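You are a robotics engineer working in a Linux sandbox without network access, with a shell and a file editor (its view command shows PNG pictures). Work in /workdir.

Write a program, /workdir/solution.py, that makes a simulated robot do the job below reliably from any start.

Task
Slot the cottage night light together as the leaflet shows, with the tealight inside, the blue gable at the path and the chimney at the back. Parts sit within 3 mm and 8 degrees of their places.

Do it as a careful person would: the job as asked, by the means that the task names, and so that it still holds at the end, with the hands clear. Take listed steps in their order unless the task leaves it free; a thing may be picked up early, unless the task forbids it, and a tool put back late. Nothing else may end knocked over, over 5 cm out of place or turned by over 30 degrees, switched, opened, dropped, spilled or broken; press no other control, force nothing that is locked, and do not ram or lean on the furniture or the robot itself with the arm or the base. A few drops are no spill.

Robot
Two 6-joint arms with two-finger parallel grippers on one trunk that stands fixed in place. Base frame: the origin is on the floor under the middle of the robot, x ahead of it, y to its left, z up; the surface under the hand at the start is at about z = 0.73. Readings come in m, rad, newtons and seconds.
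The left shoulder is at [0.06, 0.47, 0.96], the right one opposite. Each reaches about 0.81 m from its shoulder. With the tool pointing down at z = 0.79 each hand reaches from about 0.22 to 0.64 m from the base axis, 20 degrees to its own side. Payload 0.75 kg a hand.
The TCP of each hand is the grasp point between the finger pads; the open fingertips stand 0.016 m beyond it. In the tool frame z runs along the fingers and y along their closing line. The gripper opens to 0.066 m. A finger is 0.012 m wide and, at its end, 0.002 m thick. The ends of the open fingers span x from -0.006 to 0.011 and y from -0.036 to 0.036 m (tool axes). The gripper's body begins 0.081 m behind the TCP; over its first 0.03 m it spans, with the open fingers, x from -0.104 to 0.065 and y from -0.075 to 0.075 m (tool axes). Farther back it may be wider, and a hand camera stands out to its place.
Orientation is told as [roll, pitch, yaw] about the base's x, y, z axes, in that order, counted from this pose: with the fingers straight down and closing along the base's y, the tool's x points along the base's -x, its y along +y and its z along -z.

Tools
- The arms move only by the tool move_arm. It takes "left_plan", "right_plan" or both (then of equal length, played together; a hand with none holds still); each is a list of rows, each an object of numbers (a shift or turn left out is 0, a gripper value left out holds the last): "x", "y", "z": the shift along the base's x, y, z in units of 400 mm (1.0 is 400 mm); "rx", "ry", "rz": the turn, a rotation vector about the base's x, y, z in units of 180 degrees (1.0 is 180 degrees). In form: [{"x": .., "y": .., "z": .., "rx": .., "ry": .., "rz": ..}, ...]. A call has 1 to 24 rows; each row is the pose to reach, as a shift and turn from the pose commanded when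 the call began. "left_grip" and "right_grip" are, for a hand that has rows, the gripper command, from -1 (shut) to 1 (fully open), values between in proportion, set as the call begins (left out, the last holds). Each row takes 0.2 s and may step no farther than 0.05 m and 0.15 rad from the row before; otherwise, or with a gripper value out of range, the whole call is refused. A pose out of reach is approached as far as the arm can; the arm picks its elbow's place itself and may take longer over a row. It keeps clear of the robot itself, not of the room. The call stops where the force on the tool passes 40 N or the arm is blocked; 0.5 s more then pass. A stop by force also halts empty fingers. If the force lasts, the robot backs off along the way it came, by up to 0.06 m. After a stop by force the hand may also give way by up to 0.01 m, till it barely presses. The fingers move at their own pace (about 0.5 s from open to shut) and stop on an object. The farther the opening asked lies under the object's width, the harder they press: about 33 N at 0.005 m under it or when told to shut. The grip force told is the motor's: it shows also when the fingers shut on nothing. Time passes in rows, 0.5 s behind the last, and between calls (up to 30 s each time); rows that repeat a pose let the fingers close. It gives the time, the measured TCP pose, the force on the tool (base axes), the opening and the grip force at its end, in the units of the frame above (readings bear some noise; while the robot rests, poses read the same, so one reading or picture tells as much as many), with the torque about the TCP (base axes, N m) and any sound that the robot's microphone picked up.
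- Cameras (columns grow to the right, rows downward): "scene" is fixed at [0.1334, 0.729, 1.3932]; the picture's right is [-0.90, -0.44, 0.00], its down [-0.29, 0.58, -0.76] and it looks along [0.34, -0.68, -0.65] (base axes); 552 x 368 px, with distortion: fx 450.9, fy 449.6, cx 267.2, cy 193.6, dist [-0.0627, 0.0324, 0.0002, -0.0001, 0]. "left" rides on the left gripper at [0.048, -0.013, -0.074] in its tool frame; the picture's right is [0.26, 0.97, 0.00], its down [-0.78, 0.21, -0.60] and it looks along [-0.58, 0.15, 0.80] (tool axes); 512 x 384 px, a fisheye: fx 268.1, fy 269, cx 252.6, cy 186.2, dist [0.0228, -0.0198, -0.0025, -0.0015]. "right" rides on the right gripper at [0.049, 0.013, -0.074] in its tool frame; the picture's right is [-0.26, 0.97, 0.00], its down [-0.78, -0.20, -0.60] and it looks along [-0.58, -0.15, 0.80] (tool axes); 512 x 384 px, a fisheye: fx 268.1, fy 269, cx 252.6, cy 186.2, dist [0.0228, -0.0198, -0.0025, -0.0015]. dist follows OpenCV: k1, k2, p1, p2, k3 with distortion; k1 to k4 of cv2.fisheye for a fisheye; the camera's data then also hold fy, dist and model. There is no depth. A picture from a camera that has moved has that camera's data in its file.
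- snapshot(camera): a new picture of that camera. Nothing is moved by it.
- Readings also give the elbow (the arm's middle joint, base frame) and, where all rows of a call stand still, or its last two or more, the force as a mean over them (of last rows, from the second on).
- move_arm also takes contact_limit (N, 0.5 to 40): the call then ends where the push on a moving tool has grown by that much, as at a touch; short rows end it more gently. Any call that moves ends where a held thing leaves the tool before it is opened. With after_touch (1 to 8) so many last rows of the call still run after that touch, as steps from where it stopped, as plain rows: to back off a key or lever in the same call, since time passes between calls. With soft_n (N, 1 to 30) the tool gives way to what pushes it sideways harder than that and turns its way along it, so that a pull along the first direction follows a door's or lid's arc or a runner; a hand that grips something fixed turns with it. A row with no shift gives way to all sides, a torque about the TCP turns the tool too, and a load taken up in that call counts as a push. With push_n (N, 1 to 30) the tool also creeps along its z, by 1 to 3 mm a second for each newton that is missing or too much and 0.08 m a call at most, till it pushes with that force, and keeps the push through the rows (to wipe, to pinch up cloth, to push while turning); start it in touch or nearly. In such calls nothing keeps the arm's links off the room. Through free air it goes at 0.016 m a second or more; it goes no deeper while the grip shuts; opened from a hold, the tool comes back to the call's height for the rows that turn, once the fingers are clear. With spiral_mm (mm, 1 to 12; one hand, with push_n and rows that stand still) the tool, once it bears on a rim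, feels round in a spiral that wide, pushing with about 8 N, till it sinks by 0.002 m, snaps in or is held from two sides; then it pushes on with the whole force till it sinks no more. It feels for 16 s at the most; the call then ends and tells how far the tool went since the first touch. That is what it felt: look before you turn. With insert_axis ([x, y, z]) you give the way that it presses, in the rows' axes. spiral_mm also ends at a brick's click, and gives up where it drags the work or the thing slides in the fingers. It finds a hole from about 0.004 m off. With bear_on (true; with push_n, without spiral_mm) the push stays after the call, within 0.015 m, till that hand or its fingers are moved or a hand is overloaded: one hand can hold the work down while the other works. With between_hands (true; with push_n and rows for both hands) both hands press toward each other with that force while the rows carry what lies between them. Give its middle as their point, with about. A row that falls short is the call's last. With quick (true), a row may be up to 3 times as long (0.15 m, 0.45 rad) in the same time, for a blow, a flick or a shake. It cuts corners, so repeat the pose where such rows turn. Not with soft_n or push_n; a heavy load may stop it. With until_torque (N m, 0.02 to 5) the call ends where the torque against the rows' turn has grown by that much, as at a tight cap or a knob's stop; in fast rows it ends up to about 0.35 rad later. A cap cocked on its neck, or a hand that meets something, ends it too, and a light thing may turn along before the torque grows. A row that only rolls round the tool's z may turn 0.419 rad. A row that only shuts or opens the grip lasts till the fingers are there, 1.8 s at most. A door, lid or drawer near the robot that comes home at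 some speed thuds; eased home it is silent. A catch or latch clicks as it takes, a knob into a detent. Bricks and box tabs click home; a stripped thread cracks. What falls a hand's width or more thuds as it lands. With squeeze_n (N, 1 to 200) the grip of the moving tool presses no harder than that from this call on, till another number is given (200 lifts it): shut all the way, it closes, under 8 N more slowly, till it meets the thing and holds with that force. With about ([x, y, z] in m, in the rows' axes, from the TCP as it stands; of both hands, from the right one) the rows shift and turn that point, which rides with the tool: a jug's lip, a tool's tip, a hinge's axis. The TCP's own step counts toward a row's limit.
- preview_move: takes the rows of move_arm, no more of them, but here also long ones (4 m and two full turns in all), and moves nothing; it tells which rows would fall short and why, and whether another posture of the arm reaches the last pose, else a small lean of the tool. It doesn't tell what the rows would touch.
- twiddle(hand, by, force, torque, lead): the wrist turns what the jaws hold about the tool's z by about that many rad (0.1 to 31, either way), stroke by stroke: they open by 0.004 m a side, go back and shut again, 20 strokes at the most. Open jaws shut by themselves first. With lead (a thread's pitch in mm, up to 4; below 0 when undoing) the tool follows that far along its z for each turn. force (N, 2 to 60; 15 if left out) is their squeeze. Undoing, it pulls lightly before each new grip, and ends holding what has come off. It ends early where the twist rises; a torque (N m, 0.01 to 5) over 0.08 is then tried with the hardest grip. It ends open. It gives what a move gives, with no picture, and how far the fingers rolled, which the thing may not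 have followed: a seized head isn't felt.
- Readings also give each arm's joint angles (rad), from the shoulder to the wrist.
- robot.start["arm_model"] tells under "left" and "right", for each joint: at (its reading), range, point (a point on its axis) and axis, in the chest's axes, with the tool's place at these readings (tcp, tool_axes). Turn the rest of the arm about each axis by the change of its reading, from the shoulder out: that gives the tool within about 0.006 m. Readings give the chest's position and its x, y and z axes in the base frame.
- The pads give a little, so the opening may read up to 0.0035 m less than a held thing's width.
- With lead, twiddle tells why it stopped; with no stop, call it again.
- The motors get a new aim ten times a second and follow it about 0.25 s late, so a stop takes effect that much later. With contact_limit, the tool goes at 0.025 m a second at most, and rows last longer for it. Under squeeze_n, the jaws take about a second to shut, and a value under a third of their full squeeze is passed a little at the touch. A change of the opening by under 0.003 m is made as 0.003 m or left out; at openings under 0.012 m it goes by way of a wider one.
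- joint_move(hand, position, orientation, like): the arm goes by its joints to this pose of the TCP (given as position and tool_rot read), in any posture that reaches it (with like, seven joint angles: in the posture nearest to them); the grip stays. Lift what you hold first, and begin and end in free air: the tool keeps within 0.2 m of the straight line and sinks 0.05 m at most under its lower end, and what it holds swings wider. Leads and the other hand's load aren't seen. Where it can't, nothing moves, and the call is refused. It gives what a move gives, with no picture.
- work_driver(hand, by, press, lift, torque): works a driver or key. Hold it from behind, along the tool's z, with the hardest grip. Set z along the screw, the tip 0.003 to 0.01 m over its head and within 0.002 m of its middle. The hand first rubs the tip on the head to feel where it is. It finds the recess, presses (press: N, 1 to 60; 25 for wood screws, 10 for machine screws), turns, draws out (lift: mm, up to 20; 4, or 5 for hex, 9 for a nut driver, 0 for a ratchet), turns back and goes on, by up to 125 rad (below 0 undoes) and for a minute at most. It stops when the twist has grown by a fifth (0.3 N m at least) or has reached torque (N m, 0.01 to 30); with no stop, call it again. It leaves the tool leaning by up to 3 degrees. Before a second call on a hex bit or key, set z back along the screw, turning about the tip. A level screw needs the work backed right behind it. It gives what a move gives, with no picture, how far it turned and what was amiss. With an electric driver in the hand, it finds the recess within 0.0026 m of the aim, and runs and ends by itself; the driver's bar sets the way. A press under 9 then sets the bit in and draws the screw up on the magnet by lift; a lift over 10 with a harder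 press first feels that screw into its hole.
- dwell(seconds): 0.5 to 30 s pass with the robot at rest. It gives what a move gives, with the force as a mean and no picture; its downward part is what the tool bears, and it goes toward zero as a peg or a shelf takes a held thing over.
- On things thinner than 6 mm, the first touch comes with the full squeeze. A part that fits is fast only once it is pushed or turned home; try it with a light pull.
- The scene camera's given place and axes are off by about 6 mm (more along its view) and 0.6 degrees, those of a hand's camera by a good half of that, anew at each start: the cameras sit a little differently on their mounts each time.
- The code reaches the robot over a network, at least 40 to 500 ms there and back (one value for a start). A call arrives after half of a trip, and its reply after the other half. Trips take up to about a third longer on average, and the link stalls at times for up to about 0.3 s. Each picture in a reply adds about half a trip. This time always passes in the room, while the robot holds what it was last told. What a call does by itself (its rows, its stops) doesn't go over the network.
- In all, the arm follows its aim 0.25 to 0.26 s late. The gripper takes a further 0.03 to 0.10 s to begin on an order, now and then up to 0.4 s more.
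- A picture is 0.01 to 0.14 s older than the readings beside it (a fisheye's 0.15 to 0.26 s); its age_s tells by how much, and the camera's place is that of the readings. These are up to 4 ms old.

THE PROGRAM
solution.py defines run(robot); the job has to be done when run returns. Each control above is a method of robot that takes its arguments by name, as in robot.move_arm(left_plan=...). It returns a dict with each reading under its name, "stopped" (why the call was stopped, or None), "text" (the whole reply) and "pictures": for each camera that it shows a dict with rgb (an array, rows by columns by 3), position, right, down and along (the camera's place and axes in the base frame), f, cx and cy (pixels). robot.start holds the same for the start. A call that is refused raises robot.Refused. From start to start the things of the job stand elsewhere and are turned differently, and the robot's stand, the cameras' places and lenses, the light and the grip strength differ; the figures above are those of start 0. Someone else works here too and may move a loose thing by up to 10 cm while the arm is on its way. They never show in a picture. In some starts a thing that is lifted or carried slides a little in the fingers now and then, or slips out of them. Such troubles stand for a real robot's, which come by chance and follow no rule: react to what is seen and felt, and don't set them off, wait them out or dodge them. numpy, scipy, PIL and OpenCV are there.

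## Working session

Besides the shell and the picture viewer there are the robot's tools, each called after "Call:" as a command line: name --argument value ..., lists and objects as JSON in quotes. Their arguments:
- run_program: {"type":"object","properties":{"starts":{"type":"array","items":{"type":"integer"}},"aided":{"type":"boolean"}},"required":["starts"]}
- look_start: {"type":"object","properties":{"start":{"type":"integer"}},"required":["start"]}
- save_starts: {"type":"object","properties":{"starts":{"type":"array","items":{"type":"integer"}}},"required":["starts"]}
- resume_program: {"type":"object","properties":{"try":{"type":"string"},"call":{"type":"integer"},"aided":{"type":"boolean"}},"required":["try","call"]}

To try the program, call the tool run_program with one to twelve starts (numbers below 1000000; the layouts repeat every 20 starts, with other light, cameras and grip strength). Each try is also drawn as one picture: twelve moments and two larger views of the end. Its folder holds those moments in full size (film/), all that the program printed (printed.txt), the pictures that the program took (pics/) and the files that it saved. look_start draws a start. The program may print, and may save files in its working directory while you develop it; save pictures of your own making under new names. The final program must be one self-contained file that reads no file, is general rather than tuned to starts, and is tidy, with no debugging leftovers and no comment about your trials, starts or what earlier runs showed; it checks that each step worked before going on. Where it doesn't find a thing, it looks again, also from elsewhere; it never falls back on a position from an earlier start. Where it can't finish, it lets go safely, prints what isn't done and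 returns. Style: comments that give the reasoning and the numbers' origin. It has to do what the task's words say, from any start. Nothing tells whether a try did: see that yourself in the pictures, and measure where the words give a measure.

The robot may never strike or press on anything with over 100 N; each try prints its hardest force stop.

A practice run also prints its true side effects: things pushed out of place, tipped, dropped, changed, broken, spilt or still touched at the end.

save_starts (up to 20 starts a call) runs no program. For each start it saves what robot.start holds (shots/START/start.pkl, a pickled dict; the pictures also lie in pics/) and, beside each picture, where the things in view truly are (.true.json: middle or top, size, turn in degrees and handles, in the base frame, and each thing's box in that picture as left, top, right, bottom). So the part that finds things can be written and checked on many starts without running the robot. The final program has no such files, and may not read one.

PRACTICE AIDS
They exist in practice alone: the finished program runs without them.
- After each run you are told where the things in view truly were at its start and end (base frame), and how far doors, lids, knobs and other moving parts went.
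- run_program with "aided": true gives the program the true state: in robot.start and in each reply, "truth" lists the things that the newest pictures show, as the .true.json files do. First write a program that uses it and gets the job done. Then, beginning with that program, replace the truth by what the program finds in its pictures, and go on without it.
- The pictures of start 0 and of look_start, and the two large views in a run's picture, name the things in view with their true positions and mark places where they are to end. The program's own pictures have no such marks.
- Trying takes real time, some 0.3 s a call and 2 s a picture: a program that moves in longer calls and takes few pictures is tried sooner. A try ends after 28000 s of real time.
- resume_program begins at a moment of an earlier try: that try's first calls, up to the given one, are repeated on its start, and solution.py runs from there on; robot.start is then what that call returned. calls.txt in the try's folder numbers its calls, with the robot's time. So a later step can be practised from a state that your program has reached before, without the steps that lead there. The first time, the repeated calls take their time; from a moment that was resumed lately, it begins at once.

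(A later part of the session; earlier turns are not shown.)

View /workdir/v/a.png

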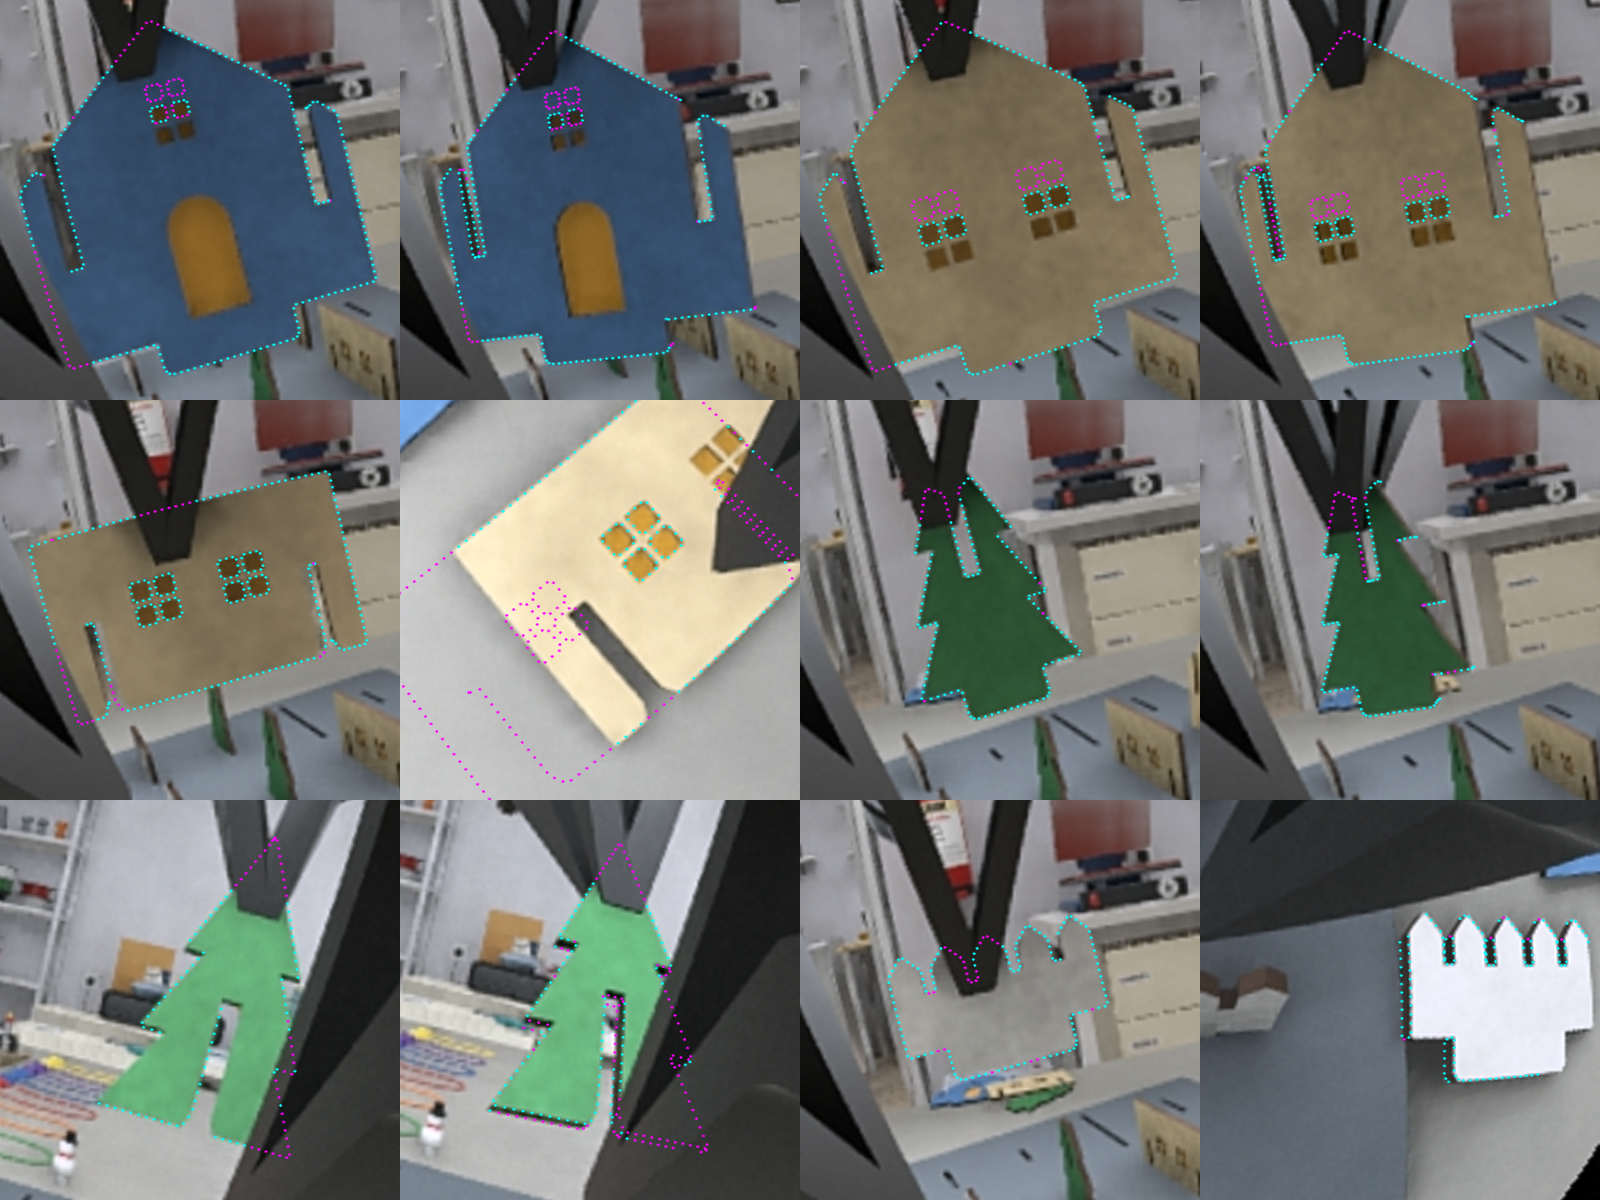

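```bash
cd /workdir; ls; wc -l src/* dev/*.py
```

```text
dev
pics
runs
shots
solution.py
src
start0
v
   82 src/00_head.py
  171 src/10_shapes.py
  222 src/20_vision.py
   49 dev/dv.py
   38 dev/geo.py
   21 dev/kin.py
   14 dev/m1.py
   24 dev/m2.py
   49 dev/m3.py
   12 dev/mont.py
   54 dev/x_base.py
  736 total
```

```bash
cd /workdir; cat src/00_head.py src/10_shapes.py src/20_vision.py
```

```text
"""Slots the cottage night light together."""

import cv2
import numpy as np
from scipy.spatial import ConvexHull
from scipy.spatial.transform import Rotation

MM = 0.001
DEG = np.pi / 180


# ---------------------------------------------------------------------------------------------
# Poses: 4 x 4 matrices
# ---------------------------------------------------------------------------------------------

def pose(place=(0, 0, 0), turn=None):
    T = np.eye(4)
    T[:3, 3] = place
    if turn is not None:
        T[:3, :3] = turn
    return T


def rot(vector):
    return cv2.Rodrigues(np.asarray(vector, float))[0]


def rot_vector(R):
    return Rotation.from_matrix(R).as_rotvec()


def nudge(six):
    """The pose of a shift (first three numbers) and a rotation vector (last three)."""
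    return pose(six[:3], rot(six[3:6]))


def as_six(T):
    return np.r_[T[:3, 3], rot_vector(T[:3, :3])]


def flat(x=0.0, y=0.0, z=0.0, yaw=0.0):
    return pose((x, y, z), rot((0, 0, yaw)))


def inv(T):
    return pose(-T[:3, :3].T @ T[:3, 3], T[:3, :3].T)


def carry(T, points):
    return np.asarray(points, float) @ T[:3, :3].T + T[:3, 3]


def shifted(T, by):
    """T moved along the axes of the frame that it is given in."""
    return pose(by) @ T


def yaw_of(T):
    return np.arctan2(T[1, 0], T[0, 0])


def tilt_of(T):
    return np.arccos(np.clip(T[2, 2], -1, 1))


def wrap(angle):
    return (angle + np.pi) % (2 * np.pi) - np.pi


def unit(v):
    v = np.asarray(v, float)
    return v / (np.linalg.norm(v, axis=-1, keepdims=True) + 1e-12)


def norm(v):
    return np.linalg.norm(v, axis=-1)


def nearest_rotation(M):
    u, _, v = np.linalg.svd(M)
    return u @ v


# ---------------------------------------------------------------------------------------------
# Shapes: solids that know their edges and what they hide
# ---------------------------------------------------------------------------------------------

# Surfaces, as the mean and the spread of ln(red/green) and ln(blue/green) once the table is made
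# neutral. HOLE and GRIP are only known to be dark, ANY stands for what lies behind an outline.
WOOD, PLY, BURNT, BLUE, GREEN, RED, CLAY, WHITE, BLACK, SLATE, STONE, AMBER, HOLE, GRIP, ANY = range(15)
TINTS = np.array([
    (0.12, -0.36, 0.07, 0.13), (0.08, -0.30, 0.08, 0.13), (0.22, -0.12, 0.14, 0.14),
    (-0.38, 0.36, 0.16, 0.14), (-0.50, -0.36, 0.22, 0.20), (1.00, 0.02, 0.30, 0.14),
    (0.42, -0.36, 0.14, 0.18), (0.00, 0.03, 0.06, 0.08), (0.00, 0.05, 0.15, 0.15),
    (-0.09, 0.15, 0.06, 0.08), (0.27, -0.25, 0.10, 0.12), (0.25, -0.85, 0.14, 0.35),
    (0.0, 0.0, 9.0, 9.0), (0.00, 0.04, 0.10, 0.12), (0.0, 0.0, 9.0, 9.0)])
# Rank of brightness; surfaces two ranks apart always show which of them is the darker.
SHADES = np.array([4, 3, 1, 2, 2, 2, 2, 5, 0, 2, 2, 3, 0, 0, np.nan])


class Shape:
    """Edges, cut into short pieces, and the volumes that can hide them. Built in millimetres."""

    PIECE = 2.0  # about three pixels at the working distance of 0.18 m

    def __init__(self):
        self.edges = []
        self.volumes = []
        self.corners = np.zeros((0, 3))

    def edge(self, a, b, faces, smooth=False):
        """faces: twice (outward normal, way into the face, its width, its surface)."""
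        self.edges.append(np.r_[a, b, smooth, np.hstack(faces[0]), np.hstack(faces[1])])

    def volume(self, points, inside):
        points = np.array(points, float)
        self.volumes.append((points.min(0), points.max(0), inside))
        self.corners = np.vstack([self.corners, points * MM])

    def prism(self, outline, y0, y1, cap, rim, breadth=15.0):
        """A counter-clockwise outline in x and z, drawn out from y0 to y1."""
        p = np.array([(x, 0, z) for x, z in outline], float)
        way = unit(np.roll(p, -1, 0) - p)
        length = norm(np.roll(p, -1, 0) - p)
        out = np.c_[way[:, 2], 0 * length, -way[:, 0]]
        for i in range(len(p)):
            for y, side in ((y0, -1), (y1, 1)):
                self.edge(p[i] + (0, y, 0), p[(i + 1) % len(p)] + (0, y, 0),
                          [((0, side, 0), -out[i], breadth, cap), (out[i], (0, -side, 0), y1 - y0, rim)])
            self.edge(p[i] + (0, y0, 0), p[i] + (0, y1, 0),
                      [(out[i], way[i], length[i], rim), (out[i - 1], -way[i - 1], length[i - 1], rim)])
        low = p.min(0)[::2] - 1
        mask = np.zeros(((p.max(0)[::2] - low + 2) * 5).astype(int)[::-1], np.uint8)
        cv2.fillPoly(mask, [np.round((p[:, ::2] - low) * 5).astype(np.int32)], 1)
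        mask = cv2.erode(mask, np.ones((5, 5), np.uint8)) > 0

        def inside(q):
            ij = np.clip(np.round((q[..., ::2] - low) * 5).astype(int), 0, np.array(mask.shape[::-1]) - 1)
            return mask[ij[..., 1], ij[..., 0]]
        self.volume(np.vstack([p + (0, y0, 0), p + (0, y1, 0)]), inside)
        return self

    def lathe(self, profile, at=(0, 0, 0), sides=32):
        """(radius, z, surface of the next stretch), from the foot's axis outward and up."""
        angles = np.arange(sides + 1) * 2 * np.pi / sides
        spoke = np.c_[np.cos(angles), np.sin(angles), 0 * angles]
        middle = unit(spoke[1:] + spoke[:-1])
        up = np.array([0.0, 0, 1])
        rz = np.array([q[:2] for q in profile], float)
        way, length = unit(np.diff(rz, axis=0)), norm(np.diff(rz, axis=0))
        ring = rz[:, None, :1] * spoke + rz[:, None, 1:] * up + at
        for i in range(len(way)):
            out, along = way[i, 1] * middle - way[i, 0] * up, way[i, 0] * middle + way[i, 1] * up
            surface = profile[i][2]
            for k in range(sides):
                if abs(way[i, 1]) > 0.1:
                    round_ = np.cross(up, spoke[k])
                    self.edge(ring[i, k], ring[i + 1, k], [(out[k], round_, np.inf, surface),
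                                                           (out[k - 1], -round_, np.inf, surface)], True)
                if i:
                    before = profile[i - 1][2]
                    smooth = way[i] @ way[i - 1] > 0.6 and surface == before
                    self.edge(ring[i, k], ring[i, k + 1], [
                        (out[k], along[k], np.inf if smooth else length[i], surface),
                        (way[i - 1, 1] * middle[k] - way[i - 1, 0] * up,
                         -way[i - 1, 0] * middle[k] - way[i - 1, 1] * up,
                         np.inf if smooth else length[i - 1], before)], smooth)
        rising = rz[:np.argmax(rz[:, 1]) + 1]

        def inside(q):
            q = q - at
            return np.hypot(q[..., 0], q[..., 1]) < np.interp(q[..., 2], rising[:, 1], rising[:, 0]) - 0.4
        self.volume(ring[:, :-1:2].reshape(-1, 3), inside)
        return self

    def block(self, points, surface=None):
        """The convex hull of some points; without a surface it only hides and obstructs."""
        points = np.array(points, float)
        hull = ConvexHull(points)
        planes = hull.equations
        for i, corners in enumerate(hull.simplices if surface is not None else ()):
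            for j in hull.neighbors[i]:
                if i < j and planes[i, :3] @ planes[j, :3] < 0.995:
                    a, b = points[np.intersect1d(corners, hull.simplices[j])]
                    faces = []
                    for k in (i, j):
                        way = unit(np.cross(planes[k, :3], b - a))
                        reach = (points[np.abs(points @ planes[k, :3] + planes[k, 3]) < 0.3] - a) @ way
                        reach = reach[np.argmax(np.abs(reach))]
                        faces.append((planes[k, :3], way * np.sign(reach), abs(reach), surface))
                    self.edge(a, b, faces)
        planes = np.unique(planes.round(4), axis=0)
        self.volume(points, lambda q: (q @ planes[:, :3].T + planes[:, 3]).max(-1) < -0.3)
        return self

    def mark(self, points, normal, surface, around):
        """A convex patch on a face: a slot's mouth, a window or a painted spot."""
        points = np.array(points, float)
        for a, b in zip(points, np.roll(points, -1, 0)):
            way = unit(np.cross(normal, b - a))
            way *= np.sign((points.mean(0) - a) @ way)
            self.edge(a, b, [(normal, -way, 15.0, around), (normal, way, ((points - a) @ way).max(), surface)])
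        return self

    def done(self):
        edges = np.array(self.edges).reshape(-1, 23)
        counts = self.pieces(edges)
        edges = np.repeat(edges, counts, 0)
        part = np.concatenate([(np.arange(n) + 0.5) / n for n in counts] + [[]])[:, None]
        self.points = (edges[:, :3] + part * (edges[:, 3:6] - edges[:, :3])) * MM
        self.spans = (edges[:, 3:6] - edges[:, :3]) / np.repeat(counts, counts)[:, None] * MM
        self.smooth = edges[:, 6] > 0
        faces = edges[:, 7:].reshape(-1, 2, 8)
        self.normals, self.ways = faces[..., :3], faces[..., 3:6]
        self.widths, self.surfaces = faces[..., 6] * MM, faces[..., 7].astype(int)
        return self

    def pieces(self, edges):
        return np.ceil(norm(edges[:, 3:6] - edges[:, :3]) / self.PIECE).astype(int)

    def hides(self, points, eye):
        """Which of the points the shape hides from the eye, all in the shape's own frame."""
        points = points / MM
        way = eye / MM - points
        length = norm(way)
        way = way / length[:, None] + 1e-9
        hidden = np.zeros(len(points), bool)
        for low, high, inside in self.volumes:
            a, b = (low + 0.25 - points) / way, (high - 0.25 - points) / way
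            enter, leave = np.minimum(a, b).max(1).clip(0), np.minimum(np.maximum(a, b).min(1), length)
            k = np.nonzero((leave > enter) & ~hidden)[0]
            if len(k):
                t = enter[k, None] + (leave - enter)[k, None] * np.linspace(0.01, 0.99, 24)
                hidden[k] = inside(points[k, None] + t[..., None] * way[k, None]).any(1)
        return hidden


def oblong(x, y, half_x, half_y):
    return [(x + i * half_x, y + j * half_y) for i, j in ((-1, -1), (1, -1), (1, 1), (-1, 1))]


def oval(x, y, half_x, half_y, sides=24):
    return [(x + half_x * np.cos(a), y + half_y * np.sin(a)) for a in np.arange(sides) * 2 * np.pi / sides]


def box(xs, ys, zs):
    return [(x, y, z) for x in xs for y in ys for z in zs]


def mirrored(half):
    """A whole outline from its right half, which is given from the bottom up."""
    return list(half) + [(-x, z) for x, z in half[::-1] if x > 0]


# ---------------------------------------------------------------------------------------------
# Vision: shapes are fitted to the edges in the hand cameras' pictures
# ---------------------------------------------------------------------------------------------

def sample(image, uv):
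    """The image at these pixel places, of any leading shape."""
    flat_uv = uv.reshape(len(uv), -1, 2).astype(np.float32)
    values = cv2.remap(image, flat_uv, None, cv2.INTER_LINEAR, borderMode=cv2.BORDER_REPLICATE)
    return values.reshape(uv.shape[:-1] + image.shape[2:])


def tint(rgb):
    logs = np.log(rgb + 8.0)  # the 8 keeps the grain of dark pixels from passing for colour
    return logs[..., ::2] - logs[..., 1:2]


def likeness(tints, surfaces):
    """0 to 1: how well these tints go with these surfaces."""
    known = TINTS[surfaces]
    return np.exp(-0.5 * (((tints - known[..., :2]) / known[..., 2:]) ** 2).sum(-1))


class Picture:
    """A fisheye picture with its colour cast taken out."""

    def __init__(self, data, cast=None):
        self.focal = np.array([data["f"], data["fy"]])
        self.centre = np.array([data["cx"], data["cy"]])
        self.bend = np.asarray(data["dist"], float)
        self.size = np.array(data["rgb"].shape[1::-1])
        rgb = data["rgb"].astype(np.float32)
        self.cast = self.table_tint(rgb) if cast is None else cast
        self.rgb = rgb * np.exp([-self.cast[0], 0, -self.cast[1]]).astype(np.float32)
        self.fingers = []  # (shape, pose in the camera's frame) of whatever rides with the camera

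    @staticmethod
    def table_tint(rgb):
        """The commonest tint among the light pixels is that of the grey table."""
        small = cv2.blur(rgb, (5, 5))[::3, ::3].reshape(-1, 3)
        tints = tint(small[(small.max(1) < 245) & (small[:, 1] > np.percentile(small[:, 1], 55))])
        middle = np.array([0.0, -0.05])
        for spread in (0.08, 0.05, 0.03, 0.03, 0.03):
            weights = np.exp(-0.5 * (norm(tints - middle) / spread) ** 2) + 1e-12
            middle = weights @ tints / weights.sum()
        return middle

    def bent(self, angle):
        return angle * (1 + angle ** 2 * np.polyval(self.bend[::-1], angle ** 2))

    def pixels(self, points):
        across = np.hypot(points[..., 0], points[..., 1]) + 1e-12
        scale = self.bent(np.arctan2(across, points[..., 2]).clip(0, 1.3)) / across
        return points[..., :2] * scale[..., None] * self.focal + self.centre

    def rays(self, uv):
        xy = (np.asarray(uv, float) - self.centre) / self.focal
        angle = radius = norm(xy) + 1e-9
        for _ in range(6):
            angle = angle * radius / self.bent(angle)
        return np.concatenate([xy * (np.sin(angle) / radius)[..., None], np.cos(angle)[..., None]], -1)

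    def shows(self, points, others=(), border=4):
        """Which points (camera frame) lie in the picture, hidden neither by fingers nor by others."""
        uv = self.pixels(points)
        seen = (uv > border).all(1) & (uv < self.size - 1 - border).all(1)
        seen &= norm((uv - self.centre) / self.focal) < 0.98  # farther out the lens goes black
        for shape, T in list(others) + self.fingers:
            back = inv(T)
            k = np.nonzero(seen)[0]
            seen[k] = ~shape.hides(carry(back, points[k]), back[:3, 3])
        return seen


class Edges:
    """The visible pieces of one shape's edges, and the steps in the picture that may be theirs."""

    def __init__(self, picture, shape, T, others):
        self.picture = picture
        sight = inv(T)[:3, 3] - shape.points
        distance = norm(sight)
        facing = np.einsum("nij,nj->ni", shape.normals, sight) / distance[:, None]
        with np.errstate(invalid="ignore"):
            wide = shape.widths * facing * picture.focal[0] / distance[:, None]  # in pixels
        front = facing > 0
        k = np.nonzero(np.where(shape.smooth, front[:, 0] != front[:, 1], front.any(1)))[0]
        k = k[picture.shows(carry(T, shape.points[k]), others)]
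        # Side a is the face that shows wider; side b is the other face, or what lies behind.
        a = np.argmax(np.where(front[k], wide[k], -1), axis=1)
        wide_a, wide_b = wide[k, a], np.where(front[k, 1 - a], wide[k, 1 - a], np.inf)
        points = carry(T, shape.points[k])
        uv = picture.pixels(points)
        along = picture.pixels(points + shape.spans[k] @ T[:3, :3].T) - uv
        inward = picture.pixels(points + shape.ways[k, a] @ T[:3, :3].T * 1e-4) - uv
        across = unit(along)[:, ::-1] * (1, -1)
        across *= np.where((across * inward).sum(1) > 0, -1, 1)[:, None]
        self.surfaces = np.c_[shape.surfaces[k, a], np.where(front[k, 1 - a], shape.surfaces[k, 1 - a], ANY)]
        # A face that shows narrower than two pixels melts into its neighbours.
        keep = (wide_a > 2) & (wide_b > 2) & (norm(along) > 0.5)
        keep |= (wide_a > 2) & (wide_b < 0.7) & (norm(along) > 0.5)
        self.surfaces[wide_b < 0.7, 1] = ANY
        self.index, self.points = k[keep], shape.points[k[keep]]
        self.uv, self.across, self.surfaces = uv[keep], across[keep], self.surfaces[keep]
        self.weights = np.minimum(norm(along[keep]) / 3, 1)
        # Faces of one paint may be lit alike, so their crease need not show.
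        self.telling = self.weights * (self.surfaces[:, 0] != self.surfaces[:, 1])

    def search(self, reach):
        """Keeps for each piece the three likeliest steps within reach (pixels) across it."""
        self.offsets, self.scores = np.zeros((2, len(self.uv), 3))
        if not len(self.uv):
            return
        steps = np.arange(-np.ceil(reach) - 2.5, np.ceil(reach) + 2.6, 0.5)
        line = self.uv[:, None] + steps[:, None] * self.across[:, None]
        along = self.across[:, None, ::-1] * (1, -1)
        colours = sum(sample(self.picture.rgb, line + k * along) for k in (-1, 0, 1)) / 3
        slope = norm(colours[:, 2:] - colours[:, :-2])[:, 2:-2] + norm(colours[:, 4:] - colours[:, :-4])[:, 1:-1] / 2
        before, here, after = slope[:, :-2], slope[:, 1:-1], slope[:, 2:]
        side_a, side_b = colours[:, :-8], colours[:, 8:]
        strength = here / (colours[:, 4:-4].mean(-1) + 30)
        score = strength ** 2 / (strength ** 2 + 0.15 ** 2) * ((here > before) & (here >= after))
        for side, surfaces in ((side_a, self.surfaces[:, :1]), (side_b, self.surfaces[:, 1:])):
            score *= 0.03 + 0.97 * likeness(tint(side), surfaces) ** 0.5
        rank = SHADES[self.surfaces[:, 0]] - SHADES[self.surfaces[:, 1]]
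        dark = np.isin(self.surfaces[:, 0], (GRIP, BLACK)) & (self.surfaces[:, 1] == ANY)
        lighter = np.where(dark, -1, np.where(np.abs(rank) >= 2, np.sign(rank), 0))
        score *= np.where((side_a - side_b).sum(-1) * lighter[:, None] < 0, 0.03, 1)
        peak = steps[4:-4] + 0.25 * ((before - after) / np.minimum(before - 2 * here + after, -1e-6)).clip(-1, 1)
        best = np.argsort(-score, axis=1)[:, :3]
        self.offsets, self.scores = np.take_along_axis(peak, best, 1), np.take_along_axis(score, best, 1)

    def moved(self, T):
        """How far the pieces lie across themselves from where they were sought, at the pose T."""
        return ((self.picture.pixels(carry(T, self.points)) - self.uv) * self.across).sum(1)


class Fit:
    """Finds the numbers x for which the shapes' edges lie on the pictures' edges.

    layout(x) gives for each picture a list of (name, shape, pose in the camera's frame). A shape
    without a name only hides others. Beforehand x is taken to be zero, give or take spread.
    """

    STRAY = 0.08  # a step that scores less than this is as likely to be clutter

    def __init__(self, pictures, layout, spread, start=None, doubt=1.0):
        self.pictures, self.layout, self.spread = pictures, layout, np.array(spread, float)
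        self.x = np.zeros(len(self.spread)) if start is None else np.array(start, float)
        self.random = np.random.default_rng(0)
        for share in (doubt, doubt / 3):
            self.sweep(share)
        for blur in (1.5, 0.8, 0.5):
            self.polish(blur)

    def linearise(self, share=None, reach=3.0):
        views = self.layout(self.x)
        trials = [self.layout(self.x + step) for step in np.diag(self.spread * 1e-3)]
        self.found, slopes = [], []
        for i, (picture, things) in enumerate(zip(self.pictures, views)):
            for j, (name, shape, T) in enumerate(things):
                if name is not None:
                    edges = Edges(picture, shape, T, [thing[1:] for thing in things])
                    slope = np.array([edges.moved(trial[i][j][2]) * 1e3 if (trial[i][j][2] != T).any()
                                      else np.zeros(len(edges.uv)) for trial in trials]).T
                    if share and len(slope):
                        reach = np.clip(2.5 * share * np.percentile(norm(slope), 80), 3, 24)
                    edges.search(reach)
                    self.found.append((name, i, edges))
                    slopes.append(slope)
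        self.slope = np.vstack(slopes)  # pixels for each spread of each number
        self.offsets, self.scores, self.weights = (
            np.concatenate([getattr(edges, field) for _, _, edges in self.found])
            for field in ("offsets", "scores", "weights"))

    def sweep(self, share):
        """Tries many x at once and draws them together, so that a wrong edge can't trap the fit."""
        self.linearise(share)
        k = self.random.permutation(len(self.slope))[:500]
        if not len(k):
            return
        slope, offsets, scores = self.slope[k].astype(np.float32), self.offsets[k], self.scores[k]
        weights = self.weights[k] * len(self.slope) / len(k)
        middle, root = np.zeros(len(self.x)), np.eye(len(self.x)) * share
        for _ in range(7):
            tries = middle + self.random.normal(size=(300, len(middle))) @ root.T
            tries[0] = middle
            blur = max(1.0, 0.35 * np.median(norm(slope @ root)))
            miss = ((tries @ slope.T)[..., None] - offsets).astype(np.float32) / np.float32(blur)
            merit = (scores.astype(np.float32) / (1 + miss * miss)).max(-1) @ weights / 4
            merit -= 0.5 * ((tries + self.x / self.spread) ** 2).sum(1)
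            best = tries[np.argsort(-merit)[:30]]
            middle = best.mean(0)
            root = np.linalg.cholesky(0.75 * np.atleast_2d(np.cov(best.T)) + 0.25 * root @ root.T)
        self.x += middle * self.spread

    def polish(self, blur):
        """Least squares on the steps near the edges, each weighted by how likely it is the right one."""
        self.linearise()
        move = np.zeros(len(self.x))
        for _ in range(6):
            miss = self.offsets - (self.slope @ move)[:, None]
            belief = self.scores * np.exp(-0.5 * (miss / blur) ** 2)
            belief /= belief.sum(1, keepdims=True) + self.STRAY
            # Neighbouring pieces share their errors, so each counts as good to one pixel only.
            weight = self.weights * belief.sum(1)
            information = self.slope.T @ (weight[:, None] * self.slope) + np.eye(len(move))
            pull = self.slope.T @ (self.weights * (belief * miss).sum(1)) - move - self.x / self.spread
            move += np.linalg.solve(information, pull)
        self.x += move * self.spread
        self.covariance = np.linalg.inv(information) * np.outer(self.spread, self.spread)
        self.hits = (self.scores * (np.abs(miss) < 1.0)).max(1, initial=0) > 0.15

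    def support(self, name, picture=None):
        """The share of a shape's visible edges that were found, and how many pieces that is."""
        hit = total = first = 0
        for other, i, edges in self.found:
            if other == name and picture in (None, i):
                hit += edges.telling @ self.hits[first:first + len(edges.uv)]
                total += edges.telling.sum()
            first += len(edges.uv)
        return hit / max(total, 1), hit
```

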